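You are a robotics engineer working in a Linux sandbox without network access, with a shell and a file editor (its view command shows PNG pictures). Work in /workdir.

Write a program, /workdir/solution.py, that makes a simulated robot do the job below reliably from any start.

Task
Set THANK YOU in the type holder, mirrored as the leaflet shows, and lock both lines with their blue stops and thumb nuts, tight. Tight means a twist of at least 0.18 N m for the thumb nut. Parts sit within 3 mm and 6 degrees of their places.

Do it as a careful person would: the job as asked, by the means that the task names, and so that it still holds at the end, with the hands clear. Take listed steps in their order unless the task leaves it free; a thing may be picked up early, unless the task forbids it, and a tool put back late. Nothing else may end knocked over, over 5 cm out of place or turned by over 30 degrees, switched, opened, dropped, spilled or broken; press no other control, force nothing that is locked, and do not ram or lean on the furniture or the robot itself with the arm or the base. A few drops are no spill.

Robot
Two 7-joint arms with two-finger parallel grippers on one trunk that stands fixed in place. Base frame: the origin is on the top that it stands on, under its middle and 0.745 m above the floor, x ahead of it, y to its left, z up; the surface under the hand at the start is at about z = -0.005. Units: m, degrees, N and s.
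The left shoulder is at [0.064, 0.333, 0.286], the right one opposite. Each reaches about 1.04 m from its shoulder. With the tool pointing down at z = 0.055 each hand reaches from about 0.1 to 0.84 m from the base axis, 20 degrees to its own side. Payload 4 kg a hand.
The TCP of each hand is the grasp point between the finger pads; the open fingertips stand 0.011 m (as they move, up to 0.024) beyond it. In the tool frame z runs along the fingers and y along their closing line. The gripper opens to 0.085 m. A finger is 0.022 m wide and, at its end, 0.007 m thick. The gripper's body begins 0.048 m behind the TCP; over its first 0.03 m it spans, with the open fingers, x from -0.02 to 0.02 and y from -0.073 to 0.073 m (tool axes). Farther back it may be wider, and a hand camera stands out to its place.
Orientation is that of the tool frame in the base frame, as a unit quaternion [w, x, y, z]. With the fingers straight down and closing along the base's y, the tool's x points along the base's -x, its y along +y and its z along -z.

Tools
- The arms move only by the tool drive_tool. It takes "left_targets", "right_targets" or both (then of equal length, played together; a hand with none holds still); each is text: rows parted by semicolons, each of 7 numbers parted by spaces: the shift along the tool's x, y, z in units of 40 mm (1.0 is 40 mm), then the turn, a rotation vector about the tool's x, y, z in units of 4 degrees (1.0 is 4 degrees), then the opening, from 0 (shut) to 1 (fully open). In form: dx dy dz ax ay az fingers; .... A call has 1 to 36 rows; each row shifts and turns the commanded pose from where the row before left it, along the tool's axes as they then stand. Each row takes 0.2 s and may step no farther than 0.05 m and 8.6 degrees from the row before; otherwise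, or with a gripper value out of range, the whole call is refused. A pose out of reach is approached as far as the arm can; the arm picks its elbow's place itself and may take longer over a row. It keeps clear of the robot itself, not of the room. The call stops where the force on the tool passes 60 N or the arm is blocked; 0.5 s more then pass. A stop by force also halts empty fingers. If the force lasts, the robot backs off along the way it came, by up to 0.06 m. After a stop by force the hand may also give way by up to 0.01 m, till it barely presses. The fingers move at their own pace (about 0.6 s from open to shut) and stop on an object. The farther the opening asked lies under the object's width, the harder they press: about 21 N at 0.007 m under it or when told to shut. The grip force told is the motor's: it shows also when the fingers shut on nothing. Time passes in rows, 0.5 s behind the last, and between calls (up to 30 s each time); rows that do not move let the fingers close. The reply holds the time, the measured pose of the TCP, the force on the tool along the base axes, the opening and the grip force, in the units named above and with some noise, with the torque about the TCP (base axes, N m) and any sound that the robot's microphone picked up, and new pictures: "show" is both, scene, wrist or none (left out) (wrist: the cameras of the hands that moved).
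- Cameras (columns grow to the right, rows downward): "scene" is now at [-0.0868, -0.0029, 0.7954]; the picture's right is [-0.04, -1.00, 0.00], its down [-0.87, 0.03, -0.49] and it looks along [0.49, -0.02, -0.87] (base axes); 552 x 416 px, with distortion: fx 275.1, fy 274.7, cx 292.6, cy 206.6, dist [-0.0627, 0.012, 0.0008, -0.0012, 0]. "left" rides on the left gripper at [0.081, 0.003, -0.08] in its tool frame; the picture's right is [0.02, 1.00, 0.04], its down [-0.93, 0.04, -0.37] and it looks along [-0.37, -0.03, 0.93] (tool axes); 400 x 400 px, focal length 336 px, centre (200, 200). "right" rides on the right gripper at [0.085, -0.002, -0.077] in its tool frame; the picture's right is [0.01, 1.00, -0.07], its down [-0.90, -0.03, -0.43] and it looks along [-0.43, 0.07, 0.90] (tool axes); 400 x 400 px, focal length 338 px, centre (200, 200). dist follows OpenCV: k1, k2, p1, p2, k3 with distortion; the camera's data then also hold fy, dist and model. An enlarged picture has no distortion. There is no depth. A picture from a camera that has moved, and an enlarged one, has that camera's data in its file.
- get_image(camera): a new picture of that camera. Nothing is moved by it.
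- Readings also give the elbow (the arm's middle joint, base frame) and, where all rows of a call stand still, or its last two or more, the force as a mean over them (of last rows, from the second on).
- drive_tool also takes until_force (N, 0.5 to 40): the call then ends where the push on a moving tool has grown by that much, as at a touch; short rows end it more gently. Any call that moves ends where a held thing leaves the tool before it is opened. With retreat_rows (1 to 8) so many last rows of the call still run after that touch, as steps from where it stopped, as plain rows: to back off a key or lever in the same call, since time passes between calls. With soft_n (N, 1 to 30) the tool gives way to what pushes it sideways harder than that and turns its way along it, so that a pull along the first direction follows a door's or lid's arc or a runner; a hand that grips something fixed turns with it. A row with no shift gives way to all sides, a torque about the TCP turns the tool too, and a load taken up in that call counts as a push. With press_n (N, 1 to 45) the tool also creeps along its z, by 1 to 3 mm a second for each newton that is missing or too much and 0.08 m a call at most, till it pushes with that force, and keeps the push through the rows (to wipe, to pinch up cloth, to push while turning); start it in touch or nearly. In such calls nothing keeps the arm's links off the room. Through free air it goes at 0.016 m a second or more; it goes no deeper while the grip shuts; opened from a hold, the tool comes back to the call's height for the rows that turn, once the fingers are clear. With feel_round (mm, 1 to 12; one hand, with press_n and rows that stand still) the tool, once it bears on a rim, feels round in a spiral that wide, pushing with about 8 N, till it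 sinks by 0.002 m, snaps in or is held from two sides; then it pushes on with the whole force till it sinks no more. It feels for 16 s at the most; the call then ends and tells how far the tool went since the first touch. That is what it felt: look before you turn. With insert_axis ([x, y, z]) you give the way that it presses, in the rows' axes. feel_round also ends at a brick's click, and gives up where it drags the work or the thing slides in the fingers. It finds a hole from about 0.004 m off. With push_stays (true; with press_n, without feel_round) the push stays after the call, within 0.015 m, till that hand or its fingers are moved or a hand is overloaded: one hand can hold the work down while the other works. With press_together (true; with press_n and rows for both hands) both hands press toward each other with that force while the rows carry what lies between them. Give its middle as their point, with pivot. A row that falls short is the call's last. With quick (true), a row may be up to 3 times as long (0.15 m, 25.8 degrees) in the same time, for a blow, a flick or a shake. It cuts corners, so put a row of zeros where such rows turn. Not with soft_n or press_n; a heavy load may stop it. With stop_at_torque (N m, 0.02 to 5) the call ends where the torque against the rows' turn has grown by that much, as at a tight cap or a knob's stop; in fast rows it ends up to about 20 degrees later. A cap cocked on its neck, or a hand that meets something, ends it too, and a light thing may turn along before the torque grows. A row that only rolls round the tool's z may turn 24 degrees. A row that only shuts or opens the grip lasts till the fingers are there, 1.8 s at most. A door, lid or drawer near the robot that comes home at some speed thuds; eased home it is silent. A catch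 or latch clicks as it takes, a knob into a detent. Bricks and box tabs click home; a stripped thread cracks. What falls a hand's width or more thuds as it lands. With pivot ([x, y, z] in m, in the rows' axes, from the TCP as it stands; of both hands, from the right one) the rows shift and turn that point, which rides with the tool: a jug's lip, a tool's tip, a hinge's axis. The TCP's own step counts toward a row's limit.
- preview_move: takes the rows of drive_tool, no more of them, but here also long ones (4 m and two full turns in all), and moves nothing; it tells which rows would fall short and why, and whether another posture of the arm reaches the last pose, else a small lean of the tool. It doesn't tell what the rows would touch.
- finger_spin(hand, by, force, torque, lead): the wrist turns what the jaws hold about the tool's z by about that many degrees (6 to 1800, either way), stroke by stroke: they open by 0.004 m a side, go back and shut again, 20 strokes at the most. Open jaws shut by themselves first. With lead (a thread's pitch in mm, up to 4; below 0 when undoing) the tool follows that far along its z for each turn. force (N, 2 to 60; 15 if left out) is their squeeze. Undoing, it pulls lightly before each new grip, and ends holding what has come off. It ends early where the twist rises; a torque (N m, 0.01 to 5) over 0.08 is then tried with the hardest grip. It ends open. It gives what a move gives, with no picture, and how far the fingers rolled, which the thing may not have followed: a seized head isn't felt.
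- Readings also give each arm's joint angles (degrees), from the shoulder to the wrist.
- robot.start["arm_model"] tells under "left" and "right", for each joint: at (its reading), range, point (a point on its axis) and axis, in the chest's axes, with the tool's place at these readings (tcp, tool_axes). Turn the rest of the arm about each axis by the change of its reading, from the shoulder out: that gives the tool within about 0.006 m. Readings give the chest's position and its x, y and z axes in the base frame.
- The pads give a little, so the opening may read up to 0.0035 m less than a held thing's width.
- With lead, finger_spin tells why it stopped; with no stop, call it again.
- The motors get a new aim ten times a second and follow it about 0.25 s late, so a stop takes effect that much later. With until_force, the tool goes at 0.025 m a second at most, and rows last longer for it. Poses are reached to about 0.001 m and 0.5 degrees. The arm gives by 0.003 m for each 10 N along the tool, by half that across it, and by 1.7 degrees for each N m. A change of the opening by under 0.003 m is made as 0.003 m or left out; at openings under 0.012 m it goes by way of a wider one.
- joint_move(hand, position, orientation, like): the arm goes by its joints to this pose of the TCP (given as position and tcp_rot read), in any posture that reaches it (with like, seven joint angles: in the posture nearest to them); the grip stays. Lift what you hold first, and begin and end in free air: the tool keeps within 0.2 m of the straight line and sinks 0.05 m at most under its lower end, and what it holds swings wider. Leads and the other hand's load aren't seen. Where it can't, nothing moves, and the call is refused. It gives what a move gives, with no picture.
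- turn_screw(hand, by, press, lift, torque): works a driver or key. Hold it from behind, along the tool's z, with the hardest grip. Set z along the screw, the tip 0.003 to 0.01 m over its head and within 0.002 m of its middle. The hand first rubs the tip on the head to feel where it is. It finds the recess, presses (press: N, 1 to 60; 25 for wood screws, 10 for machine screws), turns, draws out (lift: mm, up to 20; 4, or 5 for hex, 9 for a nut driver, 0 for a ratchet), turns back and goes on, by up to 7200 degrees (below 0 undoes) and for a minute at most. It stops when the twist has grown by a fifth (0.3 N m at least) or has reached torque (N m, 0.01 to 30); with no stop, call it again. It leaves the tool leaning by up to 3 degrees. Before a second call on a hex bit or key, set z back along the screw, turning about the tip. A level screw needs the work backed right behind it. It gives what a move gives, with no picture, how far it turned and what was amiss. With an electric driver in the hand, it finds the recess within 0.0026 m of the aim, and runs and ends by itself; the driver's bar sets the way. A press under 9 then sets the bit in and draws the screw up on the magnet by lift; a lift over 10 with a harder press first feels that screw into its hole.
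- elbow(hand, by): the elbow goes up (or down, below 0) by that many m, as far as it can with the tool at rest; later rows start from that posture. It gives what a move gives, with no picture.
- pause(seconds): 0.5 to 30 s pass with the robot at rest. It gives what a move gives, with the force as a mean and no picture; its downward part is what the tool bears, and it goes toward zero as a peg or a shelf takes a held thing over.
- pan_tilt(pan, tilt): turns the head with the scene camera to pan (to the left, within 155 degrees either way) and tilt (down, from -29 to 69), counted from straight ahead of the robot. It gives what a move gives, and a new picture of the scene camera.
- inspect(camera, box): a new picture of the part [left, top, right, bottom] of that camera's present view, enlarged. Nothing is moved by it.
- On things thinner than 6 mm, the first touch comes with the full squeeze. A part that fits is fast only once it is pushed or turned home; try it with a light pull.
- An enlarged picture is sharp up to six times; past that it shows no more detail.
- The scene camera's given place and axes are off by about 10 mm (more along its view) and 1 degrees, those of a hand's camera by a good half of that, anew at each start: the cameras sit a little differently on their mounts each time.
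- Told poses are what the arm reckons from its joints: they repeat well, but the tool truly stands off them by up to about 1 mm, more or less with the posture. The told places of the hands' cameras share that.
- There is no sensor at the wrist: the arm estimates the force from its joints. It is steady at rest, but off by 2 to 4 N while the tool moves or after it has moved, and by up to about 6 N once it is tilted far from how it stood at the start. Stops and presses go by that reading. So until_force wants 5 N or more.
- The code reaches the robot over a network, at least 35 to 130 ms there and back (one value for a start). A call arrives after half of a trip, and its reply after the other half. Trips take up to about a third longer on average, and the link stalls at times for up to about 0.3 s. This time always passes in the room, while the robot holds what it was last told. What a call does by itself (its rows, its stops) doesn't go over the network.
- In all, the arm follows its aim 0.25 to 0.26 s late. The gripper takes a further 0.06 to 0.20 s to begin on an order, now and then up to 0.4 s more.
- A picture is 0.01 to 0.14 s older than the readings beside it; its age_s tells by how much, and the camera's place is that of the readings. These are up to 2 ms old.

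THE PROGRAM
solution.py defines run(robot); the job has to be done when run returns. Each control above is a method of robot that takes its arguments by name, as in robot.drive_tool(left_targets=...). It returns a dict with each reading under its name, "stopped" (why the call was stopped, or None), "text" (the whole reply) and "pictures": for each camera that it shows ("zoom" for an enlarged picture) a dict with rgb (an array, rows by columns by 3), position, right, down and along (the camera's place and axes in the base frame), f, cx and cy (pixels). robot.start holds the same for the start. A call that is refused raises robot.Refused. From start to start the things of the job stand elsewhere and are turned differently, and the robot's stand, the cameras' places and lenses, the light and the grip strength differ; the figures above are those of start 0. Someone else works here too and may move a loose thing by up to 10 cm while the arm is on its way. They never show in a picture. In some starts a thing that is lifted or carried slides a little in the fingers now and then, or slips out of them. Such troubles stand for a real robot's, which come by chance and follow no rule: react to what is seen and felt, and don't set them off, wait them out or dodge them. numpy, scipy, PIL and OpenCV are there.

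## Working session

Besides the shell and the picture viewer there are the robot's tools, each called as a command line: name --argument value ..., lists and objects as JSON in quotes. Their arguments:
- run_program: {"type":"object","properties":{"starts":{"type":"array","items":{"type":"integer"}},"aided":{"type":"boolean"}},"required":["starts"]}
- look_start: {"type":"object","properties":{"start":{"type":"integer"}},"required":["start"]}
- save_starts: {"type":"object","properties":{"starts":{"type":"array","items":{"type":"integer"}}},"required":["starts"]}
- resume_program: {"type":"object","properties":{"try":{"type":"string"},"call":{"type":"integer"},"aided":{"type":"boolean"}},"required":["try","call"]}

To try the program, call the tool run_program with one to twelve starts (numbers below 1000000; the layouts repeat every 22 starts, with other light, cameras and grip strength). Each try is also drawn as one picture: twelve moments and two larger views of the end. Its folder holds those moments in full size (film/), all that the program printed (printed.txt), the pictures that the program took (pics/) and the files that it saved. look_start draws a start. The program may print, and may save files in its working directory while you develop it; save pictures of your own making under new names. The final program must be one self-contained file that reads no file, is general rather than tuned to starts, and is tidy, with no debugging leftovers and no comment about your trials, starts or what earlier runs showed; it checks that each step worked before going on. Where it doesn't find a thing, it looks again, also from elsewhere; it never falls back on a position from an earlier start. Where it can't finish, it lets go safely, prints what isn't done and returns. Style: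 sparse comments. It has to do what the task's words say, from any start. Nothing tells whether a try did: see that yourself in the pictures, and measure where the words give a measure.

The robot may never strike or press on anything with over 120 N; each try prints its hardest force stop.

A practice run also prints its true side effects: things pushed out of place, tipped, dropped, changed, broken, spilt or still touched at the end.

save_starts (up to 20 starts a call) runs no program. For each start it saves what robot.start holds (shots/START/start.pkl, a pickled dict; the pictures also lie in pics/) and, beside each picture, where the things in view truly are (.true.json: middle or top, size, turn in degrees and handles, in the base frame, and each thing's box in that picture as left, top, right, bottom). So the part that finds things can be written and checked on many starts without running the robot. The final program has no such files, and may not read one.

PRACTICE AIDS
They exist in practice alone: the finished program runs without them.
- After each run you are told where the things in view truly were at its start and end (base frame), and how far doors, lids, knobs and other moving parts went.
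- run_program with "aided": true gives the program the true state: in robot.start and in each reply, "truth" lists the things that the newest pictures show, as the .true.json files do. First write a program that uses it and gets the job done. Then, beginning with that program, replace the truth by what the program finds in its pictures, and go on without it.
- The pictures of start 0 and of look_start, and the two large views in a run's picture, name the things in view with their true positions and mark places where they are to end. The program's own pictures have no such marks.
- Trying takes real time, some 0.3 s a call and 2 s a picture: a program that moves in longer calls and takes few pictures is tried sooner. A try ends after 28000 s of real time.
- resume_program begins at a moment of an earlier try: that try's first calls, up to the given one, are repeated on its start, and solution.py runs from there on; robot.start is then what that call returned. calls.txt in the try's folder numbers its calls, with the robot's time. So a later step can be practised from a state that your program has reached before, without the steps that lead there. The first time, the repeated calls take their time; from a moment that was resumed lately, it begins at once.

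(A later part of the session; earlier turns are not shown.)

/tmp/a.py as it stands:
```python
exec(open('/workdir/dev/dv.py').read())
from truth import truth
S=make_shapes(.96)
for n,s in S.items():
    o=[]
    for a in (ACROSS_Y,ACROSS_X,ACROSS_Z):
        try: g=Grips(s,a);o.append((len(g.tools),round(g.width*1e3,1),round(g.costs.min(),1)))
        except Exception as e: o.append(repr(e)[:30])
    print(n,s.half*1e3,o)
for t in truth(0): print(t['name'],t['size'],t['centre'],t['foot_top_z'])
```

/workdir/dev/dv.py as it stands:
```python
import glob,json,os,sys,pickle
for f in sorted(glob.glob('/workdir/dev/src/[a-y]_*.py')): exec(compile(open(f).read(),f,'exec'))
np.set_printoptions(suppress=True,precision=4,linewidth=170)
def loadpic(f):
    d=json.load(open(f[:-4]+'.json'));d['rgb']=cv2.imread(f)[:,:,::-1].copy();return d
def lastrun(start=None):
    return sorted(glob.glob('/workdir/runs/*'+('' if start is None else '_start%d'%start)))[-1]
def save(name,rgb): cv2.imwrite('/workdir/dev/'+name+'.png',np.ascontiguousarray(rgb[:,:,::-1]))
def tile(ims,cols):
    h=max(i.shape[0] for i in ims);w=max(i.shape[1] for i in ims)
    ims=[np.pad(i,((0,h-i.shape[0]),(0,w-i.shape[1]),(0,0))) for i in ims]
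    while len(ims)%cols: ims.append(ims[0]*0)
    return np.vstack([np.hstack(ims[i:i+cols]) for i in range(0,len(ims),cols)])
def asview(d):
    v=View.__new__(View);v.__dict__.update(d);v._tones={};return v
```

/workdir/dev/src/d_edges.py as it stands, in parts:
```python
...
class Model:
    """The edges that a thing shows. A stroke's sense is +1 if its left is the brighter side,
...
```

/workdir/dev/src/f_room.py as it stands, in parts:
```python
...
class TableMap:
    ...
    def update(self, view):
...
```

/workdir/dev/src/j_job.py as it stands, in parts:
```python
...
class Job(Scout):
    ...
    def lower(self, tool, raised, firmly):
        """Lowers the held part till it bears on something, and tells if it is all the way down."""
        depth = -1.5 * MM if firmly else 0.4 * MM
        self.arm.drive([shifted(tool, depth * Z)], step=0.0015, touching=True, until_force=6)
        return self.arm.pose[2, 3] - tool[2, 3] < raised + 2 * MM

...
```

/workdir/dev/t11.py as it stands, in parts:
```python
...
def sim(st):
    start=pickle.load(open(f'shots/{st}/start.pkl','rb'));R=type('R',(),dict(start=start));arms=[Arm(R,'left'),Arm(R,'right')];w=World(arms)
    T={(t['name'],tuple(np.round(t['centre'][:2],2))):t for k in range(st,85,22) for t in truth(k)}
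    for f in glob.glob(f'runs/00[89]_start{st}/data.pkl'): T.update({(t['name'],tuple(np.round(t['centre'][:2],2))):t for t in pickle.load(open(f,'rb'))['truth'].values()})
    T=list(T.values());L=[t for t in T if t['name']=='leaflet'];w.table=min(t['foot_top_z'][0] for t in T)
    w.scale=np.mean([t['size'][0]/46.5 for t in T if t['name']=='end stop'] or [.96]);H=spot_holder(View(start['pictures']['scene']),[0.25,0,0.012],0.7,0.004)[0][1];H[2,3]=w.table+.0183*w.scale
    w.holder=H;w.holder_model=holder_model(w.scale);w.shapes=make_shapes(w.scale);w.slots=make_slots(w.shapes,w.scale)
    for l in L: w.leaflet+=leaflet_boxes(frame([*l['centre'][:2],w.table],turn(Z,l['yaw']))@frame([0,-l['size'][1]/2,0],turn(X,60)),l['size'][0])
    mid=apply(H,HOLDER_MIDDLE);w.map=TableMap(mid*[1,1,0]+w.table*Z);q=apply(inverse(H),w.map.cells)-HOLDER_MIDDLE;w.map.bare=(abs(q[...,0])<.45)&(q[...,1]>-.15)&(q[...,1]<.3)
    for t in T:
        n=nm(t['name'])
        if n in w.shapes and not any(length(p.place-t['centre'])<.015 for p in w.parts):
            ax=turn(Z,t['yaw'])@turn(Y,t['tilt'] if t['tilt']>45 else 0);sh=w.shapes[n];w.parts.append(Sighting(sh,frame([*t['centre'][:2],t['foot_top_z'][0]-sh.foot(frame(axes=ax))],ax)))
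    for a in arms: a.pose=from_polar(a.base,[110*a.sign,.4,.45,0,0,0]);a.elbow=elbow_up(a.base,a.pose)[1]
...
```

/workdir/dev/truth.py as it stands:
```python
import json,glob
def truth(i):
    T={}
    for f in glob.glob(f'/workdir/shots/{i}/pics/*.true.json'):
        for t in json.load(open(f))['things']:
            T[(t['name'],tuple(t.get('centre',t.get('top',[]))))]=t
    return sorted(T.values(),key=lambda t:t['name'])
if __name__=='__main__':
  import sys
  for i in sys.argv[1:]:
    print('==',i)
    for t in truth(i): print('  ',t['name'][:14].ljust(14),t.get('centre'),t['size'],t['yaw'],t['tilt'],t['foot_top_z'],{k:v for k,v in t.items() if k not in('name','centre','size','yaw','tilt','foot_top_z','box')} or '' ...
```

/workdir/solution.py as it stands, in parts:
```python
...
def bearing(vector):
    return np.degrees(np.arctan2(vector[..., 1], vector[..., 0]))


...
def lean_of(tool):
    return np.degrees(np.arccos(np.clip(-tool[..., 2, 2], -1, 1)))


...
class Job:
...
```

```bash
cd /workdir && cp /tmp/a.py dev/a.py && python3 dev/a.py
```

```text
T [ 7.296 10.32  10.56 ] [(14824, np.float64(20.6), np.float64(8.1)), (16136, np.float64(14.6), np.float64(7.1)), (14704, np.float64(21.1), np.float64(8.3))]
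H [ 7.968 10.32  10.56 ] [(15320, np.float64(20.6), np.float64(7.9)), (16136, np.float64(15.9), np.float64(7.1)), (15264, np.float64(21.1), np.float64(8.0))]
A [ 9.024 10.32  10.56 ] [(15768, np.float64(20.6), np.float64(7.5)), (16136, np.float64(18.0), np.float64(7.1)), (15744, np.float64(21.1), np.float64(7.6))]
N [ 8.352 10.32  10.56 ] [(15512, np.float64(20.6), np.float64(7.7)), (16136, np.float64(16.7), np.float64(7.1)), (15440, np.float64(21.1), np.float64(7.9))]
K [ 7.776 10.32  10.56 ] [(15016, np.float64(20.6), np.float64(8.0)), (16136, np.float64(15.6), np.float64(7.1)), (14944, np.float64(21.1), np.float64(8.2))]
Y [ 8.64 10.32 10.56] [(15648, np.float64(20.6), np.float64(7.6)), (16136, np.float64(17.3), np.float64(7.1)), (15584, np.float64(21.1), np.float64(7.8))]
O [ 8.832 10.32  10.56 ] [(15648, np.float64(20.6), np.float64(7.6)), (16136, np.float64(17.7), np.float64(7.1)), (15584, np.float64(21.1), np.float64(7.8))]
U [ 8.16 10.32 10.56] [(15320, np.float64(20.6), np.float64(7.9)), (16136, np.float64(16.3), np.float64(7.1)), (15266, np.float64(21.1), np.float64(8.0))]
short spacing block [ 4.8  10.32  9.12] [(12382, np.float64(20.6), np.float64(10.1)), (15744, np.float64(9.6), np.float64(7.6)), (13042, np.float64(18.2), np.float64(9.2))]
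long spacing block [12.48 10.32  9.12] [(15672, np.float64(20.6), np.float64(7.2)), (15744, np.float64(25.0), np.float64(7.6)), (16056, np.float64(18.2), np.float64(6.9))]
stop [22.32 10.32  9.12] [(11764, np.float64(20.6), np.float64(7.1)), (12440, np.float64(44.6), np.float64(9.6)), (14456, np.float64(18.2), np.float64(8.4))]
nut [11.5811 11.5811  5.76  ] [(10360, np.float64(23.2), np.float64(17.1)), (10360, np.float64(23.2), np.float64(17.1)), (17516, np.float64(11.5), np.float64(7.4))]
end stop [0.047, 0.021, 0.019] [0.206, -0.115, 0.004] [-0.005, 0.014]
end stop [0.047, 0.021, 0.019] [0.224, 0.013, 0.007] [-0.005, 0.019]
leaflet [0.399, 0.183, 0.252] [0.295, 0.29, 0.121] [-0.005, 0.247]
letter a type [0.019, 0.021, 0.024] [0.563, -0.002, 0.007] [-0.005, 0.018]
letter h type [0.017, 0.021, 0.024] [0.363, 0.185, 0.007] [-0.005, 0.018]
letter k type [0.016, 0.021, 0.024] [0.51, -0.049, 0.007] [-0.005, 0.018]
letter n type [0.017, 0.021, 0.024] [0.625, 0.111, 0.007] [-0.005, 0.018]
letter o type [0.018, 0.021, 0.024] [0.45, 0.231, 0.007] [-0.005, 0.018]
letter t type [0.015, 0.021, 0.024] [0.449, 0.152, 0.015] [0.003, 0.027]
letter u type [0.017, 0.021, 0.024] [0.526, 0.27, 0.007] [-0.005, 0.018]
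letter y type [0.018, 0.021, 0.024] [0.414, -0.128, 0.007] [-0.005, 0.018]
long spacing block [0.026, 0.021, 0.019] [0.3, -0.238, 0.004] [-0.005, 0.014]
short spacing block [0.01, 0.021, 0.019] [0.131, -0.263, 0.004] [-0.005, 0.014]
thumb nut [0.025, 0.024, 0.012] [0.289, 0.127, 0.001] [-0.005, 0.007]
thumb nut [0.025, 0.024, 0.012] [0.423, -0.073, 0.001] [-0.005, 0.007]
type board [0.196, 0.115, 0.008] [0.527, 0.158, -0.001] [-0.005, 0.003]
```

```bash
cd /workdir && sed -i "s|t\['size'\]\[0\]/46.5|t['size'][0]/.0465|" dev/t11.py && OMP_NUM_THREADS=1 timeout 560 python3 dev/t11.py 0 1 2 3 2>&1 | tail -30
```

```text
0: sh~l(10,10)!!ROUTEl lol Tl Hl Al Nl Kl Yl Ol Ul stl st!!NONE nul[l0 78] nul[l0 78] 128s
1: shr(20,20) lo~r(30,30)r Tr(10,10) Hr Ar(10,10) Nr(10,10) Kr(10,10) Yr(10,10) Or(10,10) Ur(10,10) str(10,10) str(20,20) nur(20,20)[l0 90] nur(20,20)[r20 69] 52s
2: shr lor Tr H~r~r(30,60)r Ar Nr Kr Yr Or Ur st~r(10,10)r str(20,20) nur(10,10)[r0 78] nur(30,30)[r10 78] 72s
3: sh~r(20,20)r lor(20,20) Tr Hr Ar Nr Kr Yr Or Ur str str nur[r0 78] nur(10,10)[r0 78] 62s
```

```bash
cd /workdir && (OMP_NUM_THREADS=1 python3 dev/t11.py $(seq 4 21) > dev/t11.log 2>&1 &) ; cat > dev/trace.py <<'E'


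# ---- development tracing
import time as _time, pickle as _pickle, functools as _ft, traceback as _tb
np.set_printoptions(suppress=True, precision=4, linewidth=200)
_log = open("log.txt", "w", buffering=1)
_state = dict(depth=0, calls=0, t=0.0, n=0, truth={})


def LOG(*a):
    print(f"[{_state['calls']:4d} {_state['t']:6.0f}s]" + "  " * _state["depth"], *a, file=_log)


def _fmt(v):
    if isinstance(v, Sighting):
        name = getattr(v.shape, "name", "model")
        return (f"<{name} {np.round(v.place * 1e3, 1)} yaw{bearing(v.pose[:3, 0]):.1f} tilt{np.degrees(np.arccos(np.clip(v.pose[2, 2], -1, 1))):.0f}"
                f" s{v.share:.2f} m{v.merit:.0f}{'' if v.legible else ' illegible'}>")
    if isinstance(v, Plan):
        g = "" if v.grip is None else f" grip{np.round(v.grip[:3, 3] * 1e3, 1)} lean{lean_of(v.grip):.0f}"
        return f"<plan {v.arm.side} c{v.cost:.0f}{g} -> {v.slot or 'table ' + (str(np.round(v.goal[:3, 3], 3)) if v.goal is not None else '')}>"
    if isinstance(v, Arm):
        return v.side
    if isinstance(v, Shape):
        return v.name
    if isinstance(v, View):
        return f"view{getattr(v, 'tag', '')}"
    if isinstance(v, np.ndarray) and v.shape == (4, 4):
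        return f"pose{np.round(v[:3, 3] * 1e3, 1)}h{bearing(v[:3, 0]):.1f}l{min(lean_of(v), 180 - lean_of(v)):.1f}"
    if isinstance(v, np.ndarray):
        return str(np.round(v, 4)) if v.size < 8 else f"arr{v.shape}"
    if isinstance(v, (list, tuple)):
        return "[" + ", ".join(_fmt(x) for x in v[:4]) + (f"..{len(v)}" if len(v) > 4 else "") + "]"
    if isinstance(v, (float, np.floating)):
        return f"{v:.4g}"
    if callable(v) or type(v).__name__ == "dict_values":
        return "."
    return str(v)[:150]


def _trace(owner, name, extra=None):
    f = owner[name] if isinstance(owner, dict) else getattr(owner, name)
    skip = 0 if isinstance(owner, dict) else 1

    @_ft.wraps(f)
    def g(*a, **k):
        head = f"{name}({', '.join(_fmt(x) for x in list(a[skip:]) + list(k.values()))})"
        _state.setdefault("pending", []).append([head, _state["depth"], False])
        for p in _state["pending"][:-1]:
            if not p[2]:
                d, _state["depth"] = _state["depth"], p[1]
                LOG(p[0])
                _state["depth"], p[2] = d, True
        _state["depth"] += 1
        t0 = _time.process_time()
        try:
            r = f(*a, **k)
        except BaseException as e:
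            _state["depth"] -= 1
            p = _state["pending"].pop()
            LOG(("< " + name if p[2] else head), "!!", type(e).__name__, str(e)[:200])
            raise
        _state["depth"] -= 1
        p = _state["pending"].pop()
        dt = _time.process_time() - t0
        x = extra(r, *a) if extra else ""
        if not p[2] or r is not None or x:
            LOG(("< " + name if p[2] else head), "=", _fmt(r), x, f"({dt:.1f}s)" if dt > 1 else "")
        return r
    if isinstance(owner, dict):
        owner[name] = g
    else:
        setattr(owner, name, g)


def _keep(name):
    f = getattr(Arm, name)

    def g(self, *a, **k):
        v = f(self, *a, **k)
        v.tag = _state["calls"]
        d = {key: x for key, x in v.__dict__.items() if key not in ("_tones", "rgb")}
        d["png"] = cv2.imencode(".png", v.rgb)[1]
        d.update(tool=self.pose, opening=self.opening, side=self.side, fix=self.fix)
        _pickle.dump(d, open(f"v{v.tag:04d}.pkl", "wb"))
        return v
    setattr(Arm, name, g)


_keep("photo"), _keep("close_up")
_fit = Model.fit
for _n in "get_ready use look find_holder find_leaflet survey overlook read_letter find holder_in check_slot".split():
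    _trace(Scout, _n)
_trace(Scout, "travel", lambda r, s, *a: f"j{np.round(s.arm.joints).astype(int)}")
_trace(Scout, "note_leaflet")
_trace(Scout, "calibrate", lambda r, s: f"fix{np.round(s.arm.fix[:3, 3] * 1e3, 1)} {np.round(Rotation.from_matrix(s.arm.fix[:3, :3]).as_rotvec(degrees=True), 2)} holder {_fmt(s.arm.holder)}")
for _n in "audit advance choose_plan make_room approach set_in put_down recover tighten stand_clear".split():
    _trace(Job, _n)
_arm = lambda r, s, *a: f"at {_fmt(s.arm.pose)} F{np.round(s.arm.force, 1)} open{s.arm.opening * 1e3:.1f}"
for _n in "reach_in pick lower".split():
    _trace(Job, _n, _arm)
_trace(Job, "check_hold", lambda r, s, *a: f"grip {_fmt(s.plan.grip)}")
_stroke = Job.stroke


def _stroke_logged(self, *a, **k):
    r = _stroke(self, *a, **k)
    LOG("stroke", [_fmt(x) for x in a[2:]], "=", _fmt(r), f"z{self.arm.pose[2, 3] * 1e3:.1f} F{np.round(self.arm.force, 1)}")
    return r


Job.stroke = _stroke_logged
_trace(globals(), "recognise")


class _Spy:
    def __init__(self, robot):
        self._r, self.start, self.Refused = robot, robot.start, robot.Refused

    def __getattr__(self, name):
        f = getattr(self._r, name)

        def g(**k):
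            _state["calls"] += 1
            try:
                r = f(**k)
            except self.Refused as e:
                LOG("REFUSED", name, str(e)[:300])
                raise
            _state["t"] = r.get("time_s", _state["t"])
            if r.get("stopped") and "until_force" not in k:
                LOG("STOPPED", name, r["stopped"])
            for line in r["text"].splitlines():
                if any(w in line.lower() for w in ("sound", "heard", "thud", "click", "short", "microphone")):
                    LOG("TEXT", line[:200])
            return r
        return g


_run = run
_Job_init = Job.__init__


def _init(self, robot):
    _state["job"] = self
    _Job_init(self, robot)


Job.__init__ = _init


def run(robot):
    try:
        _run(_Spy(robot))
    except Exception:
        LOG(_tb.format_exc())
        print(_tb.format_exc()[-600:])
    LOG("cpu", _time.process_time())
E
cat > dev/build.sh <<'E'
#!/bin/sh
cd /workdir
cat dev/src/[a-j]_*.py > solution.py
[ "$1" = clean ] || cat dev/trace.py "$@" >> solution.py
python3 -m py_compile solution.py
E
chmod +x dev/build.sh; dev/build.sh; wc solution.py; sleep 420; cat dev/t11.log
```

```text
  2075  11894 100661 solution.py
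4: shr(20,20) lor(20,20) Tr H~r(30,60)r Ar Nr Kr Yr Or Ur(10,10) str str(10,10) nu~r(30,30)r(10,10)[l0 78] nur(20,20)[l0 84] 80s
5: shr lor(20,20) Tr Hr A~r(30,30)r(10,10) Nr(10,10) Kr(20,20) Yr(10,10) Or(10,10) Ur(20,20) st~r(20,20)r(10,10) st~r(20,20)r(20,20) nur(10,10)[l0 84] nul[l0 84] 72s
6: sh!!UNREACH lo~rr(20,20)!!ROUTE T!!UNREACH Hr(60,60)!!ROUTE Al(40,40) Nl(30,30) K~l(10,10)~ll(30,30) Yr(20,20)!!ROUTE O~lr(10,10)!!ROUTE U~r(60,30)~r~r(30,60)r(10,10)!!ROUTE st!!UNREACH str(10,10)!!ROUTE nur!!ROUTE[r10 78] nur[r0 54] 81s
7: shr(20,20) lor(20,20) Tr Hr Ar Nr Kr Yr Or(20,20) Ur(10,10) str(10,10) st~ll(10,10) nul(10,10)!!ROUTE[l0 84] nu?[l0 84] 42s
8: shl lol Tl Hl(10,10) Al Nl Kl Yl Ol Ul stl stl nul[l0 78] nul[l0 78] 98s
9: shr lor(10,10) Tr Hr Ar Nr Kr Y!!NONE Or Ur str(20,20) str nur(10,10)[r0 84] nur(20,20)[r0 84] 67s
10: shl(10,10) lol Tl Hl Al Nl Kl Yl Ol Ul stl st~rl nul[l0 78] nul[l0 78] 77s
11: sh~r(40,40)!!ROUTEr lor(20,20) Tr Hr(10,10) Ar(10,10) Nl(10,10) Kr(10,10) Yr(10,10) Or(10,10) Ur(20,20) st~r(40,40)r(20,20) st!!NONE nul[l0 84] nur(20,20)[r30 84] 48s
12: shr lor Tr Hr Ar N~r(30,30)r Kr Yr Or Ur str str(30,30) nur(10,10)[r0 84] nur[r10 84] 61s
13: shr lor(10,10) Tr Hr A~r(10,10)r Nr Kr Yr Or Ur st~r(30,30)r str(10,10) nur[r0 84] nur(30,30)[r10 72] 65s
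```

run_program --starts '[3,10]'

```text
start 3: the program ran to its end; ended at 359 s after 201 calls; force stops 0; side effects: none; picture: runs/018_start3/film.png
truly, at the start (base frame, m): letter t type middle [0.283, -0.558, 0.007], turned -127.0 degrees; letter h type middle [0.542, -0.598, 0.015], turned -28.0 degrees; letter a type middle [0.341, -0.506, 0.007], turned -82.0 degrees; letter n type middle [0.3, -0.481, 0.007], turned 180.0 degrees; letter k type middle [0.642, -0.434, 0.007], turned 97.0 degrees; letter y type middle [0.549, -0.39, 0.007], turned 66.0 degrees; letter o type middle [0.593, -0.493, 0.007], turned -46.0 degrees; letter u type middle [0.492, -0.49, 0.007], turned -114.0 degrees; short spacing block middle [0.236, -0.371, 0.005], turned -120.0 degrees; end stop middle [0.25, -0.513, 0.005], turned -79.0 degrees; long spacing block middle [0.276, -0.401, 0.005], turned -105.0 degrees; end stop middle [0.397, -0.269, 0.005], turned -29.0 degrees; thumb nut middle [0.402, -0.531, 0.002], turned -38.0 degrees; thumb nut middle [0.272, -0.228, 0.002], turned -14.0 degrees; leaflet middle [0.567, -0.191, 0.127], turned -36.0 degrees; type board middle [0.549, -0.637, 0.0], turned -27.0 degrees
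truly, at the end (base frame, m): letter t type middle [0.46, -0.418, 0.018], turned -38.0 degrees; letter h type middle [0.448, -0.408, 0.018], turned -38.0 degrees; letter a type middle [0.434, -0.397, 0.018], turned -38.0 degrees; letter n type middle [0.3, -0.481, 0.007], turned 180.0 degrees; letter k type middle [0.642, -0.434, 0.007], turned 97.0 degrees; letter y type middle [0.549, -0.39, 0.007], turned 66.0 degrees; letter o type middle [0.593, -0.493, 0.007], turned -46.0 degrees; letter u type middle [0.492, -0.49, 0.007], turned -114.0 degrees; short spacing block middle [0.468, -0.425, 0.016], turned -38.0 degrees; end stop middle [0.25, -0.513, 0.005], turned -79.0 degrees; long spacing block middle [0.433, -0.454, 0.016], turned -38.0 degrees; end stop middle [0.397, -0.269, 0.005], turned -29.0 degrees; thumb nut middle [0.402, -0.531, 0.002], turned -38.0 degrees; thumb nut middle [0.272, -0.228, 0.002], turned -14.0 degrees; leaflet middle [0.567, -0.191, 0.127], turned -36.0 degrees
Stopped because no hand can get to the place of the A of line 1. Not done: the A of line 1 is not set; the N of line 1 is not set; the K of line 1 is not set; the Y of line 2 is not set; the O of line 2 is not set; the U of line 2 is not set; the stop of line 1 is not set; the stop of line 2 is not set; the nut of line 1 is not set; the nut of line 2 is not set; the nut of line 1 is not tight; the nut of line 2 is not tight.

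start 10: the program ran to its end; ended at 314 s after 154 calls; force stops 0; side effects: none; picture: runs/018_start10/film.png
truly, at the start (base frame, m): letter t type middle [0.647, 0.532, 0.019], turned -53.0 degrees; letter h type middle [0.712, 0.476, 0.011], turned 100.0 degrees; letter a type middle [0.507, 0.202, 0.011], turned -174.0 degrees; letter n type middle [0.376, 0.21, 0.011], turned 176.0 degrees; letter k type middle [0.491, 0.307, 0.011], turned -26.0 degrees; letter y type middle [0.515, 0.711, 0.011], turned -24.0 degrees; letter o type middle [0.525, 0.346, 0.011], turned 157.0 degrees; letter u type middle [0.466, 0.263, 0.011], turned 49.0 degrees; short spacing block middle [0.285, 0.276, 0.009], turned 90.0 degrees; end stop middle [0.326, 0.185, 0.009], turned 114.0 degrees; long spacing block middle [0.376, 0.051, 0.009], turned 59.0 degrees; end stop middle [0.129, 0.155, 0.009], turned -143.0 degrees; thumb nut middle [0.422, 0.129, 0.005], turned 38.0 degrees; thumb nut middle [0.229, 0.09, 0.005], turned -147.0 degrees; leaflet middle [0.21, 0.566, 0.124], turned 62.0 degrees; type board middle [0.584, 0.527, 0.003], turned 39.0 degrees
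truly, at the end (base frame, m): letter t type middle [0.428, 0.431, 0.023], turned 49.0 degrees; letter h type middle [0.416, 0.418, 0.023], turned -131.0 degrees; letter a type middle [0.507, 0.202, 0.011], turned -174.0 degrees; letter n type middle [0.376, 0.21, 0.011], turned 176.0 degrees; letter k type middle [0.491, 0.307, 0.011], turned -26.0 degrees; letter y type middle [0.515, 0.711, 0.011], turned -24.0 degrees; letter o type middle [0.525, 0.346, 0.011], turned 157.0 degrees; letter u type middle [0.466, 0.263, 0.011], turned 49.0 degrees; short spacing block middle [0.436, 0.441, 0.021], turned -131.0 degrees; end stop middle [0.326, 0.185, 0.009], turned 114.0 degrees; long spacing block middle [0.468, 0.402, 0.021], turned -131.0 degrees; end stop middle [0.129, 0.155, 0.009], turned -143.0 degrees; thumb nut middle [0.422, 0.129, 0.005], turned 38.0 degrees; thumb nut middle [0.229, 0.09, 0.005], turned -147.0 degrees; leaflet middle [0.21, 0.566, 0.124], turned 62.0 degrees; type board middle [0.584, 0.527, 0.003], turned 39.0 degrees
Stopped because no hand can get to the place of the A of line 1. Not done: the A of line 1 is not set; the N of line 1 is not set; the K of line 1 is not set; the Y of line 2 is not set; the O of line 2 is not set; the U of line 2 is not set; the stop of line 1 is not set; the stop of line 2 is not set; the nut of line 1 is not set; the nut of line 2 is not set; the nut of line 1 is not tight; the nut of line 2 is not tight.
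```

```bash
cd /workdir && tail -8 dev/t11.log; ls runs | tail -3
```

```text
14: shl lol Tl Hl Al Nl Kl Yl Ol Ul stl stl nul[l0 84] nul[l0 84] 97s
15: shr lor Tr Hr Ar Nr(10,10) K? Yr Or Ur str st~l(10,10)!!ROUTEr nur(20,20)[r0 78] nu?[r0 78] 31s
16: sh~r(30,30)r lor Tr Hr Ar(20,20) Nr Kr Y~r(30,30)r Or Ur(10,10) st~r(40,40)r st~r(30,30)r(10,10) nur(10,10)[l0 78] nur(20,20)[l0 78] 64s
17: shr lo~r(30,30)r T~r(30,30)r Hr(10,10) Ar Nr Kr Yr(10,10) Or Ur stl(10,10) st~r(40,40)!!ROUTEr(10,10) nur(10,10)[r10 78] nur(10,10)[r10 75] 62s
18: shr lor(10,10) T~r(20,20)r Hr Ar Nr(20,20) Kr Yr Or Ur str(20,20) st~rr(10,10) nur[r10 90] nur(10,10)[r10 75] 90s
19: shr(20,20) lor T? Hr Ar(10,10) Nr Kr Y? Or Ur st~r(20,20)r stl(10,10) nur[r0 78] nul!!ROUTE[l0 90] 76s
20: sh~ll lol Tl Hl Al Nl Kl Yl Ol Ul(10,10) stl stl nul(20,20)[l0 78] nul[l0 78] 94s
21: shl lol Tl Hl Al Nl Kl Yl Ol Ul stl stl(10,10) nul[l0 84] nul[l0 84] 116s
017_start0
018_start10
018_start3
```

```bash
cd /workdir && cut -c1-230 runs/018_start10/log.txt | grep -v 'travel(' | head -150
```

```text
[   7     20s] get_ready() = None  
[   7     20s] find_holder(view)
[   7     20s]   use(left)
[   9     32s]   look([0.406 0.348 0.012], [0.48, 0.52], 0.04)
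[  10     35s]   < look = True  
[  11     35s] find_leaflet()
[  11     35s]   look([0.159 0.464 0.132], [0.5, 0.45, 0.4], [-0.4516  0.395  -1.    ], 0.06)
[  12     38s]   < look = True  
[  13     38s]   look([0.2248 0.5393 0.132 ], [0.5, 0.45, 0.4], [-0.4516  0.395  -1.    ], 0.06)
[  14     40s]   < look = True  
[  15     40s]   look([0.2907 0.6146 0.132 ], [0.5, 0.45, 0.4], [-0.4516  0.395  -1.    ], 0.06)
[  16     41s]   < look = True  
[  17     41s]   note_leaflet([view13, view15, view17], 0, 0.02) = [pose[291.1 518.9   0. ]h63.0l60.0, 0.394]  
[  17     41s] < find_leaflet = [view13, view15, view17]  
[  17     41s] calibrate()
[  17     41s]   look([0.4196 0.3822 0.012 ], [0.24, 0.29], [ 0.  0. -1.], -85)
[  19     47s]   < look = True  
[  20     47s]   look([0.3669 0.322  0.012 ], [0.32, 0.37], [ 0.2304  0.2634 -1.    ], -45)
[  21     50s]   < look = True  
[  22     50s]   look([0.4224 0.3399 0.012 ], [0.24, 0.29], [-0.3292 -0.3764 -1.    ], 0)
[  23     54s]   < look = True  
[  24     54s]   look([0.3998 0.3596 0.012 ], [0.24, 0.29], [ 0.1975  0.2258 -1.    ], 0)
[  25     58s]   < look = True  
[  26     58s]   look([0.4393 0.4048 0.012 ], [0.32, 0.37], [-0.3011  0.2633 -1.    ], 45)
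[  27     61s]   < look = True  
[  28     61s]   look([0.3867 0.3446 0.012 ], [0.24, 0.29], [ 0.  0. -1.], 85)
[  29     62s]   < look = True  
[  30     62s] < calibrate = 0.9932 fix[-7.6 -4.4 11.2] [ 0.28  0.08 -0.21] holder pose[458.8 427.9  13.8]h48.9l0.0 (7.0s)
[  30     62s] note_leaflet([view13, view15, view17], -0.004352, 0.003) = [pose[289.  528.1  -4.4]h62.0l60.0, 0.39]  
[  30     62s] survey(., arr(133, 133), 0.42)
[  30     62s]   overlook([0.4469 0.3483 0.0076], 0.42, arr(1048, 3), arr(1048,))
[  31     73s]   < overlook = True  
[  33     73s]   recognise([view33], [0.3285 0.2011 0.0076], .) = <stop [326.9 185.3   1.8] yaw114.4 tilt0 s0.99 m155>  
[  34     73s]   recognise([view34], [0.4667 0.4443 0.0076], .) = <long spacing block [462.1 448.5 -12.7] yaw139.0 tilt0 s0.64 m40>  (1.3s)
[  35     73s]   recognise([view35], [ 0.569  -0.0957  0.0076], .) = None  (1.4s)
[  36     73s]   recognise([view36], [0.5224 0.3516 0.0076], .) = <O [523.9 346.8   6.6] yaw156.6 tilt0 s1.00 m131>  
[  37     73s]   recognise([view37], [0.4662 0.2714 0.0076], .) = <U [466.2 265.1   6.8] yaw48.9 tilt0 s0.99 m121>  
[  38     73s]   recognise([view38], [0.4898 0.3139 0.0076], .) = <K [491.2 309.1   6.9] yaw-25.7 tilt0 s0.97 m117>  
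[  39     73s]   recognise([view39], [0.2387 0.105  0.0076], .) = <nut [235.6 101.9   8.4] yaw23.9 tilt4 s0.72 m33>  (1.3s)
[  40     73s]   recognise([view40], [0.5    0.4542 0.0076], .) = None  (1.1s)
[  41     73s]   recognise([view41], [0.292  0.287  0.0076], .) = <short spacing block [287.3 278.    5.5] yaw89.7 tilt0 s0.95 m59>  
[  42     73s]   recognise([view42], [0.544  0.4318 0.0076], .) = None  (1.4s)
[  43     73s]   recognise([view43], [0.4759 0.5158 0.0076], .) = None  (1.4s)
[  44     73s]   recognise([view44], [0.4028 0.2544 0.0076], .) = None  (1.4s)
[  44     73s]   overlook([0.5869 0.6283 0.0076], 0.42, arr(693, 3), arr(693,))
[  45     89s]   < overlook = True  
[  47     89s]   recognise([view47], [0.5237 0.71   0.0076], .) = <Y [516.2 711.3   6.8] yaw-24.4 tilt0 s0.99 m103>  
[  48     89s]   recognise([view48], [0.6803 0.5466 0.0076], .) = None  (1.4s)
[  49     89s]   recognise([view49], [0.6189 0.6289 0.0076], .) = None  (1.5s)
[  50     89s]   recognise([view50], [0.4862 0.5283 0.0076], .) = None  (1.5s)
[  51     89s]   recognise([view51], [0.3712 0.6531 0.0076], .) = None  (1.1s)
[  52     89s]   recognise([view52], [0.3341 0.583  0.0076], .) = None  (1.2s)
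[  52     89s]   overlook([0.3069 0.0483 0.0076], 0.42, arr(434, 3), arr(434,))
[  53    102s]   < overlook = True  
[  55    102s]   recognise([view55], [0.3352 0.2916 0.0076], .) = None  (1.2s)
[  56    102s]   recognise([view56], [0.135  0.1477 0.0076], .) = <stop [131.5 154.    5.5] yaw-143.4 tilt0 s0.98 m173>  
[  57    102s]   recognise([view57], [0.3827 0.2065 0.0076], .) = <N [375.7 208.4   7.2] yaw175.6 tilt0 s0.95 m123>  
[  58    102s]   recognise([view58], [0.3683 0.2607 0.0076], .) = None  (1.1s)
[  59    102s]   recognise([view59], [0.3898 0.0523 0.0076], .) = <long spacing block [376.1  51.2   5.4] yaw59.1 tilt0 s0.96 m72>  
[  60    102s]   recognise([view60], [0.4332 0.1295 0.0076], .) = <nut [421.  129.2   5.4] yaw0.0 tilt0 s0.98 m64>  
[  60    102s]   overlook([0.7069 0.4483 0.0076], 0.42, arr(225, 3), arr(225,))
[  61    111s]   < overlook = True  
[  63    111s]   recognise([view63], [0.7111 0.4795 0.0076], .) = <H [712.7 477.1   7.6] yaw99.8 tilt0 s0.95 m116>  
[  64    111s]   recognise([view64], [0.7339 0.0372 0.0076], .) = None  (1.3s)
[  65    111s]   recognise([view65], [0.648  0.5338 0.0076], .) = <T [648.8 532.   14.3] yaw-52.9 tilt0 s0.91 m76>  
[  65    111s] < survey = True  (25.3s)
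[  65    111s] advance(the short spacing block of line 1)
[  65    111s]   find(short spacing block, [0.4372 0.4401 0.0163]) = <short spacing block [287.3 278.    5.5] yaw89.7 tilt0 s0.95 m59>  
[  65    111s]   choose_plan(<short spacing block [287.3 278.    5.5] yaw89.7 tilt0 s0.95 m59>, the short spacing block of line 1) = <plan left c34 grip[-3.2  0.  26.6] lean10 -> the short spacing block of line 1>  (1.4s)
[  65    111s]   use(left) = None  
[  65    111s]   approach(<short spacing block [287.3 278.    5.5] yaw89.7 tilt0 s0.95 m59>, <plan left c34 grip[-3.2  0.  26.6] lean10 -> the short spacing block of line 1>)
[  69    122s]     recognise([view69, view67], [0.2873 0.278  0.0055], ., <short spacing block [287.3 278.    5.5] yaw89.7 tilt0 s0.95 m59>) = <short spacing block [285.  278.3   0.6] yaw90.0 tilt0 s0.95 m118>  
[  69    122s]   < approach = <short spacing block [285.  278.3   0.6] yaw90.0 tilt0 s0.95 m59>  
[  69    122s]   pick(<short spacing block [285.  278.3   0.6] yaw90.0 tilt0 s0.95 m59>, <plan left c34 grip[-3.2  0.  26.6] lean10 -> the short spacing block of line 1>)
[  71    126s]     reach_in(pose[285.  275.   27.2]h-90.0l10.0) = None at pose[284.9 275.4  27.4]h-89.9l10.0 F[-0.4 -0.9  0.5] open32.4 
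[  73    128s]   < pick = None at pose[285.2 275.7  67.2]h-89.9l9.9 F[-1.  -0.1 -1.8] open21.6 
[  73    128s]   set_in()
[  76    135s]     check_hold() = view76 grip pose[-2.7  0.4 26.8]h180.0l10.0 
[  76    135s]     holder_in(view76) = pose[458.  428.7  13.8]h48.8l0.0  
[  78    140s]     lower(pose[436.9 440.8  43. ]h48.8l10.0, 0, False) = True at pose[436.5 440.7  44.1]h48.9l9.7 F[-1.8  0.2  1.7] open21.6 
[  82    145s]     check_slot(the short spacing block of line 1, view82, 0)
[  82    145s]       holder_in(view82) = pose[457.7 428.6  13.6]h48.8l0.0  
[  82    145s]     < check_slot = True  
[  82    145s]   < set_in = <short spacing block [437.2 440.1  16.3] yaw48.9 tilt0 s0.95 m59>  
[  82    145s] < advance = <short spacing block [437.2 440.1  16.3] yaw48.9 tilt0 s0.95 m59>  (2.4s)
[  82    145s] advance(the long spacing block of line 2)
[  82    145s]   find(long spacing block, [0.4686 0.4022 0.0163]) = <long spacing block [462.1 448.5   4.1] yaw139.0 tilt0 s0.64 m40>  
[  82    145s]   choose_plan(<long spacing block [462.1 448.5   4.1] yaw139.0 tilt0 s0.64 m40>, the long spacing block of line 2) = <plan left c45 grip[ -0.  -17.4  24.4] lean30 -> table [0.457 0.588 0.005]>  (3.3s)
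[  82    145s]   use(left) = None  
[  82    145s]   approach(<long spacing block [462.1 448.5   4.1] yaw139.0 tilt0 s0.64 m40>, <plan left c45 grip[ -0.  -17.4  24.4] lean30 -> table [0.457 0.588 0.005]>)
[  86    151s]     recognise([view86, view84], [0.4621 0.4485 0.0041], ., <long spacing block [462.1 448.5   4.1] yaw139.0 tilt0 s0.64 m40>) = None  (3.5s)
[  86    151s]   < approach !! Setback the long spacing block is not as it was
[  86    151s] < advance !! Setback the long spacing block is not as it was
[  87    156s] recover() = None  
[  87    156s] advance(the long spacing block of line 2)
[  87    156s]   find(long spacing block, [0.4621 0.4485 0.0041]) = <long spacing block [376.1  51.2   5.4] yaw59.1 tilt0 s0.96 m72>  
[  87    156s]   choose_plan(<long spacing block [376.1  51.2   5.4] yaw59.1 tilt0 s0.96 m72>, the long spacing block of line 2) = <plan left c9 grip[ 0.   0.  26.1] lean0 -> the long spacing block of line 2>  (4.0s)
[  87    156s]   use(left) = None  
[  87    156s]   approach(<long spacing block [376.1  51.2   5.4] yaw59.1 tilt0 s0.96 m72>, <plan left c9 grip[ 0.   0.  26.1] lean0 -> the long spacing block of line 2>)
[  92    169s]     recognise([view92, view90], [0.3761 0.0512 0.0054], ., <long spacing block [376.1  51.2   5.4] yaw59.1 tilt0 s0.96 m72>) = <long spacing block [377.2  51.    0.6] yaw59.2 tilt0 s0.87 m149>  (2.6s)
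[  92    169s]   < approach = <long spacing block [377.2  51.    0.6] yaw59.2 tilt0 s0.96 m72>  (2.6s)
[  92    169s]   pick(<long spacing block [377.2  51.    0.6] yaw59.2 tilt0 s0.96 m72>, <plan left c9 grip[ 0.   0.  26.1] lean0 -> the long spacing block of line 2>)
[  94    175s]     reach_in(pose[377.3  51.1  26.8]h-120.8l0.0) = None at pose[376.6  51.2  27.3]h-120.7l0.2 F[-0.2  0.5  0.6] open32.8 
[  96    177s]   < pick = None at pose[376.3  51.2  67.4]h-120.7l0.2 F[-1.8  0.3 -2.8] open21.6 
[  96    177s]   set_in()
[  99    184s]     check_hold() = view99 grip pose[ 1.3  0.5 25.4]h-180.0l0.9 
[  99    184s]     holder_in(view99) = pose[459.1 429.   13.8]h49.0l0.0  
[ 101    190s]     lower(pose[466.8 400.1  41.7]h49.0l0.9, 0, False) = True at pose[466.8 400.1  42.7]h49.0l0.6 F[-1.4 -1.   0.7] open21.6 
[ 105    194s]     check_slot(the long spacing block of line 2, view105, 0)
[ 105    194s]       holder_in(view105) = pose[459.1 428.8  13.8]h49.0l0.0  
[ 105    194s]     < check_slot = True  
[ 105    194s]   < set_in = <long spacing block [468.6 402.2  16.3] yaw48.9 tilt0 s0.96 m72>  
[ 105    194s] < advance = <long spacing block [468.6 402.2  16.3] yaw48.9 tilt0 s0.96 m72>  (7.4s)
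[ 105    194s] advance(the T of line 1)
[ 105    194s]   find(T, [0.4289 0.4306 0.0178]) = <T [648.8 532.   14.3] yaw-52.9 tilt0 s0.91 m76>  
[ 105    194s]   choose_plan(<T [648.8 532.   14.3] yaw-52.9 tilt0 s0.91 m76>, the T of line 1) = <plan left c15 grip[-5.8  0.  23.8] lean0 -> the T of line 1>  (1.3s)
[ 105    194s]   use(left) = None  
[ 105    194s]   approach(<T [648.8 532.   14.3] yaw-52.9 tilt0 s0.91 m76>, <plan left c15 grip[-5.8  0.  23.8] lean0 -> the T of line 1>)
[ 109    201s]     recognise([view109, view107], [0.6488 0.532  0.0143], ., <T [648.8 532.   14.3] yaw-52.9 tilt0 s0.91 m76>) = <T [647.1 533.6  11.3] yaw-52.9 tilt0 s0.90 m185>  (3.9s)
[ 109    201s]   < approach = <T [647.1 533.6  11.3] yaw-52.9 tilt0 s0.91 m76>  (3.9s)
[ 109    201s]   pick(<T [647.1 533.6  11.3] yaw-52.9 tilt0 s0.91 m76>, <plan left c15 grip[-5.8  0.  23.8] lean0 -> the T of line 1>)
[ 111    208s]     reach_in(pose[643.6 538.2  35.1]h-52.9l0.0) = None at pose[644.2 537.6  34.7]h-52.8l0.2 F[-1.9  0.8  0. ] open32.8 
[ 113    211s]   < pick = None at pose[643.4 537.8  75. ]h-52.8l0.2 F[-0.4 -0.4 -1.7] open21.6 
[ 113    211s]   set_in()
[ 116    216s]     check_hold() = view116 grip pose[-5.7 -0.6 23.7]h0.0l0.2 
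[ 116    216s]     holder_in(view116) = pose[458.4 429.2  13.8]h49.0l0.0  
[ 118    222s]     lower(pose[423.5 425.3  41.4]h49.0l0.2, 0, False) = True at pose[423.7 426.   42.5]h49.2l0.3 F[-1.3 -0.1  1.8] open21.6 
[ 122    227s]     check_slot(the T of line 1, view122, 0)
[ 122    227s]       holder_in(view122) = pose[458.3 429.1  13.9]h48.9l0.0  
[ 122    227s]     < check_slot = True  
[ 122    227s]   < set_in = <T [428.9 430.6  17.8] yaw48.9 tilt0 s0.91 m76>  
[ 122    227s] < advance = <T [428.9 430.6  17.8] yaw48.9 tilt0 s0.91 m76>  (6.0s)
[ 122    227s] advance(the H of line 1)
[ 122    227s]   find(H, [0.4185 0.4187 0.0178]) = <H [712.7 477.1   7.6] yaw99.8 tilt0 s0.95 m116>  
[ 122    227s]   choose_plan(<H [712.7 477.1   7.6] yaw99.8 tilt0 s0.95 m116>, the H of line 1) = <plan left c14 grip[ 4.7  0.  23.8] lean0 -> the H of line 1>  (1.8s)
[ 122    227s]   use(left) = None  
[ 122    227s]   approach(<H [712.7 477.1   7.6] yaw99.8 tilt0 s0.95 m116>, <plan left c14 grip[ 4.7  0.  23.8] lean0 -> the H of line 1>)
[ 126    235s]     recognise([view126, view124], [0.7127 0.4771 0.0076], ., <H [712.7 477.1   7.6] yaw99.8 tilt0 s0.95 m116>) = <H [712.6 478.1   2.5] yaw99.5 tilt0 s0.87 m207>  (3.8s)
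[ 126    235s]   < approach = <H [712.6 478.1   2.5] yaw99.5 tilt0 s0.95 m116>  (3.9s)
[ 126    235s]   pick(<H [712.6 478.1   2.5] yaw99.5 tilt0 s0.95 m116>, <plan left c14 grip[ 4.7  0.  23.8] lean0 -> the H of line 1>)
[ 128    242s]     reach_in(pose[711.8 482.7  26.3]h-80.5l0.0) = None at pose[711.9 482.7  26.2]h-80.2l0.2 F[-1.5  0.7  0.8] open32.8 
[ 130    245s]   < pick = None at pose[712.  483.   67.3]h-80.7l0.2 F[-1.7 -0.5 -1.7] open21.6 
[ 130    245s]   set_in()
[ 133    251s]     check_hold() = view133 grip pose[ 6.   0.  23.1]h-180.0l0.2 
[ 133    251s]     holder_in(view133) = pose[458.1 429.   13.7]h49.0l0.0  
[ 135    256s]     lower(pose[412.2 413.4  40.8]h49.0l0.2, 0, False) = True at pose[412.3 413.5  42.7]h48.8l0.1 F[-3.2  0.4  4. ] open21.6 
[ 139    261s]     check_slot(the H of line 1, view139, 0)
[ 139    261s]       holder_in(view139) = pose[457.8 428.6  13.8]h48.9l0.0  
[ 139    261s]     < check_slot = True  
[ 139    261s]   < set_in = <H [418.5 418.7  17.8] yaw48.9 tilt0 s0.95 m116>  
```

```bash
cd /workdir && cut -c1-200 runs/018_start10/log.txt | grep -v 'travel(' | sed -n '151,175p'; grep -E 'calibrate =|< approach|lower|check_hold|check_slot =' runs/018_start3/log.txt | cut -c1-180
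```

```text
[ 139    261s] < advance = <H [418.5 418.7  17.8] yaw48.9 tilt0 s0.95 m116>  (6.5s)
[ 139    261s] advance(the A of line 1)
[ 139    261s]   find(A, [0.4069 0.4054 0.0178])
[ 139    261s]     look([0.4456 0.4128 0.0218], [0.22, 0.26])
[ 141    266s]     < look = True  
[ 142    266s]     recognise([view142], [0.4567 0.3859 0.0218], .) = <long spacing block [451.  383.   21.8] yaw49.2 tilt0 s0.84 m48>  (1.3s)
[ 142    266s]     recognise([view142], [0.4371 0.403  0.0218], .) = None  (1.7s)
[ 142    266s]     recognise([view142], [0.4175 0.4201 0.0218], .) = <H [418.8 419.2  21. ] yaw48.5 tilt0 s0.94 m93>  
[ 142    266s]     recognise([view142], [0.4652 0.3957 0.0218], .) = <long spacing block [469.2 404.5  18.4] yaw48.8 tilt7 s0.99 m77>  
[ 142    266s]     recognise([view142], [0.4456 0.4128 0.0218], .) = None  (1.8s)
[ 142    266s]     recognise([view142], [0.426  0.4299 0.0218], .) = <H [418.8 419.2  21. ] yaw48.4 tilt0 s0.95 m95>  
[ 142    266s]     recognise([view142], [0.4738 0.4055 0.0218], .) = <long spacing block [467.1 401.3  29. ] yaw48.0 tilt12 s0.85 m58>  (1.2s)
[ 142    266s]     recognise([view142], [0.4542 0.4226 0.0218], .) = <long spacing block [445.6 407.9  11.3] yaw49.9 tilt95 s0.69 m41>  (1.7s)
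[ 142    266s]     recognise([view142], [0.4346 0.4397 0.0218], .) = <T [429.7 432.2  18.3] yaw48.8 tilt0 s0.98 m80>  
[ 142    266s]     look([0.4194 0.3826 0.0218], [0.22, 0.26])
[ 143    277s]     < look = True  
[ 144    277s]     recognise([view144], [0.4304 0.3558 0.0218], .) = None  (1.3s)
[ 144    277s]     recognise([view144], [0.4108 0.3728 0.0218], .) = <long spacing block [421.2 380.3   5.7] yaw48.9 tilt90 s0.73 m41>  (1.4s)
[ 144    277s]     recognise([view144], [0.3912 0.3899 0.0218], .) = <long spacing block [404.6 401.4  16.8] yaw48.9 tilt0 s0.67 m39>  (1.3s)
[ 144    277s]     recognise([view144], [0.439  0.3656 0.0218], .) = <long spacing block [446.4 380.4  22.4] yaw48.1 tilt4 s0.75 m36>  (1.4s)
[ 144    277s]     recognise([view144], [0.4194 0.3826 0.0218], .) = <long spacing block [413.6 377.7  37.9] yaw49.7 tilt0 s0.67 m45>  (1.5s)
[ 144    277s]     recognise([view144], [0.3998 0.3997 0.0218], .) = <long spacing block [407.5 401.7  40.6] yaw49.2 tilt92 s0.79 m39>  (1.4s)
[ 144    277s]     recognise([view144], [0.4475 0.3754 0.0218], .) = <long spacing block [450.6 385.4  21.1] yaw49.2 tilt0 s0.91 m22>  
[ 144    277s]     recognise([view144], [0.4279 0.3924 0.0218], .) = <short spacing block [434.9 402.5  30.4] yaw138.8 tilt98 s0.94 m33>  (1.7s)
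[ 144    277s]     recognise([view144], [0.4083 0.4095 0.0218], .) = <H [418.7 418.8  22.6] yaw48.9 tilt5 s0.86 m92>  (1.8s)
[  30     66s] < calibrate = 0.9181 fix[-0.6 -3.5  2. ] [-0.03  0.4  -0.92] holder pose[ 458.8 -444.8   13.5]h-38.1l0.0 (6.9s)
[  54     96s]   < approach = <short spacing block [ 236.7 -371.2    5. ] yaw60.9 tilt0 s0.97 m61>  (3.6s)
[  61    111s]     check_hold() = view61 grip pose[-0.6 -6.2 20.3]h-90.0l20.1 
[  63    115s]     lower(pose[ 460.2 -711.1   25.7]h-50.0l20.1, 0, True) = True at pose[ 459.7 -712.1   26.2]h-50.1l19.9 F[-0.7  1.4  3.3] open9.2 
[  70    124s]   < approach = <short spacing block [ 456.  -707.7    5.4] yaw40.7 tilt0 s0.97 m61>  (3.1s)
[  78    141s]     check_hold() = view78 grip pose[-3.5  0.  28.3]h180.0l2.6 
[  80    146s]     lower(pose[ 469.7 -426.    44. ]h-38.1l2.6, 0, False) = True at pose[ 469.9 -426.7   45.2]h-38.1l2.3 F[0.9 1.5 0.6] open20.1 
[  84    151s]     < check_slot = True  
[  89    163s]   < approach !! Setback the long spacing block is not as it was
[  94    177s]   < approach = <long spacing block [ 276.6 -402.1    5.4] yaw76.4 tilt0 s0.95 m82>  (3.2s)
[ 102    192s]     check_hold() = view102 grip pose[-7.4  0.2 27. ]h-180.0l18.4 
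[ 104    197s]     lower(pose[ 438.2 -458.2   43.2]h-38.2l18.4, 0, False) = True at pose[ 439.1 -459.    44.2]h-38.1l18.4 F[1.1 0.2 3.7] open19.5 
[ 108    202s]     < check_slot = True  
[ 112    208s]   < approach = <T [ 283.3 -559.2    7.7] yaw-126.2 tilt0 s0.98 m95>  (4.0s)
[ 120    224s]     check_hold() = view120 grip pose[-5.2 -0.1 25. ]h-0.0l1.2 
[ 122    230s]     lower(pose[ 453.7 -413.3   42.2]h-38.2l1.2, 0, False) = True at pose[ 452.9 -413.    43.5]h-38.1l1.0 F[-0.4  0.9  2.2] open20.1 
[ 126    234s]     < check_slot = True  
[ 131    241s]   < approach = <H [ 542.1 -597.7   14.2] yaw152.6 tilt0 s0.97 m126>  (3.9s)
[ 139    256s]     check_hold() = view139 grip pose[ 5.6  0.2 24. ]h180.0l0.1 
[ 141    261s]     lower(pose[ 442.2 -403.9   41.2]h-38.0l0.1, 0, False) = True at pose[ 441.9 -403.9   41.6]h-38.0l0.0 F[0.1 0.3 1. ] open20.1 
[ 145    265s]     < check_slot = True  
[ 149    271s]   < approach !! Setback the A is not as it was
[ 158    286s]   < approach = <A [ 342.1 -506.3    7.5] yaw-81.6 tilt0 s0.90 m114>  (4.3s)
[ 166    302s]     check_hold() = view166 grip pose[-4.4 -0.1 24.8]h-0.0l0.1 
[ 168    307s]     lower(pose[ 429.1 -393.1   42. ]h-38.1l0.1, 0, False) = True at pose[ 429.3 -393.3   43.9]h-38.1l0.3 F[-0.1  1.1  2. ] open20.1 
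[ 172    312s]     < check_slot = False  
[ 177    317s]   < approach = <A [ 434.6 -396.8   18.5] yaw-36.4 tilt0 s0.90 m114>  (3.9s)
[ 185    330s]     check_hold() = view185 grip pose[-6.2 -0.3 25.4]h-0.0l0.0 
[ 187    336s]     lower(pose[ 427.6 -392.    42.6]h-38.1l0.0, 0, False) = True at pose[ 428.  -392.3   43.7]h-38.2l0.3 F[-0.4  1.5 -0.4] open19.5 
[ 191    340s]     < check_slot = False  
[ 196    346s]   < approach !! Setback the A is not as it was
```

```bash
cd /workdir && cat dev/t10.py
```

```text
exec(open('/workdir/dev/t8.py').read().split("if __name__")[0])
ims=[]
for f in sorted(glob.glob('runs/00[89]*/data.pkl')):
    D=pickle.load(open(f,'rb'));M=holder_model(USUAL_SCALE);t0=time.time()
    V=[View(p,np.eye(4),hand_screens(p['tool'],p['gap'])) for p in D['cal']+[D['high']]]
    H2,s2,f2=D['H'],USUAL_SCALE,np.eye(4)
    for it in range(2):
        M=holder_model(s2)
        for v in V: v.correct(f2)
        S=[(v,track_holder(v,M,H2)) for v in V];f2,H2,s2=fit_camera([x for x in S if x[1].share>.7],H2,s2,False)
    o=[]
    for p in D['cal']:
        if p['gap']<.015: continue
        v=View(p,f2);Pm=pad_model(p['opening']);T=p['tool']
        r=Pm.fit([v],EdgeMap(v,T[:3,3],.006).slide(Pm,T,T[:3,0]).pose,[.01,3,3,0,0,0],axes=T[:3,:3]);o.append([*apply(inverse(T),r.place)[1:]/MM,r.share])
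    ims.append(cv2.resize(overlay(v,r)[230:,40:360],None,fx=1.25,fy=1.25))
    tz=np.mean([t['foot_top_z'][0] for t in D['truth'].values() if t['name']=='leaflet'])
    print(f[5:16],np.round([x.share for _,x in S],2),round(s2,3),'table err',round((H2[2,3]-tz)/MM-18*s2,1),'pad',np.median(o,0).round(2),np.std(o,0).round(2),(f2[:3,3]/MM).round(1))
fix,H,s,P=pickle.load(open('runs/008_start0/cal.pkl','rb'));M=holder_model(s);H=H@frame([-.0005,0,.002])
for n in('s1','s4'):
    d,T,g=pickle.load(open(f'runs/014_start0/{n}.pkl','rb'));v=asview(d);v.screens=hand_screens(T,g);r=M.fit([v],H,[2,2,.7,0,0,.3]);print(r.share,apply(inverse(H),r.place)/MM)
    v.rgb=(255*(v.rgb/255)**.6).astype(np.uint8);o=np.array({'s1':(20,0),'s4':(50,260)}[n]);im=cv2.resize(v.rgb[o[1]:o[1]+120,o[0]:o[0]+320],None,fx=2.5,fy=2.5,interpolation=cv2.INTER_CUBIC)
    for q in v.project(apply(r.pose,M.strokes[:,0])): cv2.circle(im,tuple(np.rint((q-o+.5)*2.5-.5).clip(-99,9999).astype(int)),1,(255,0,0),-1)
    ims.append(im)
save('a',np.vstack([tile(ims[:8],4),tile(ims[-2:],2)]))
```

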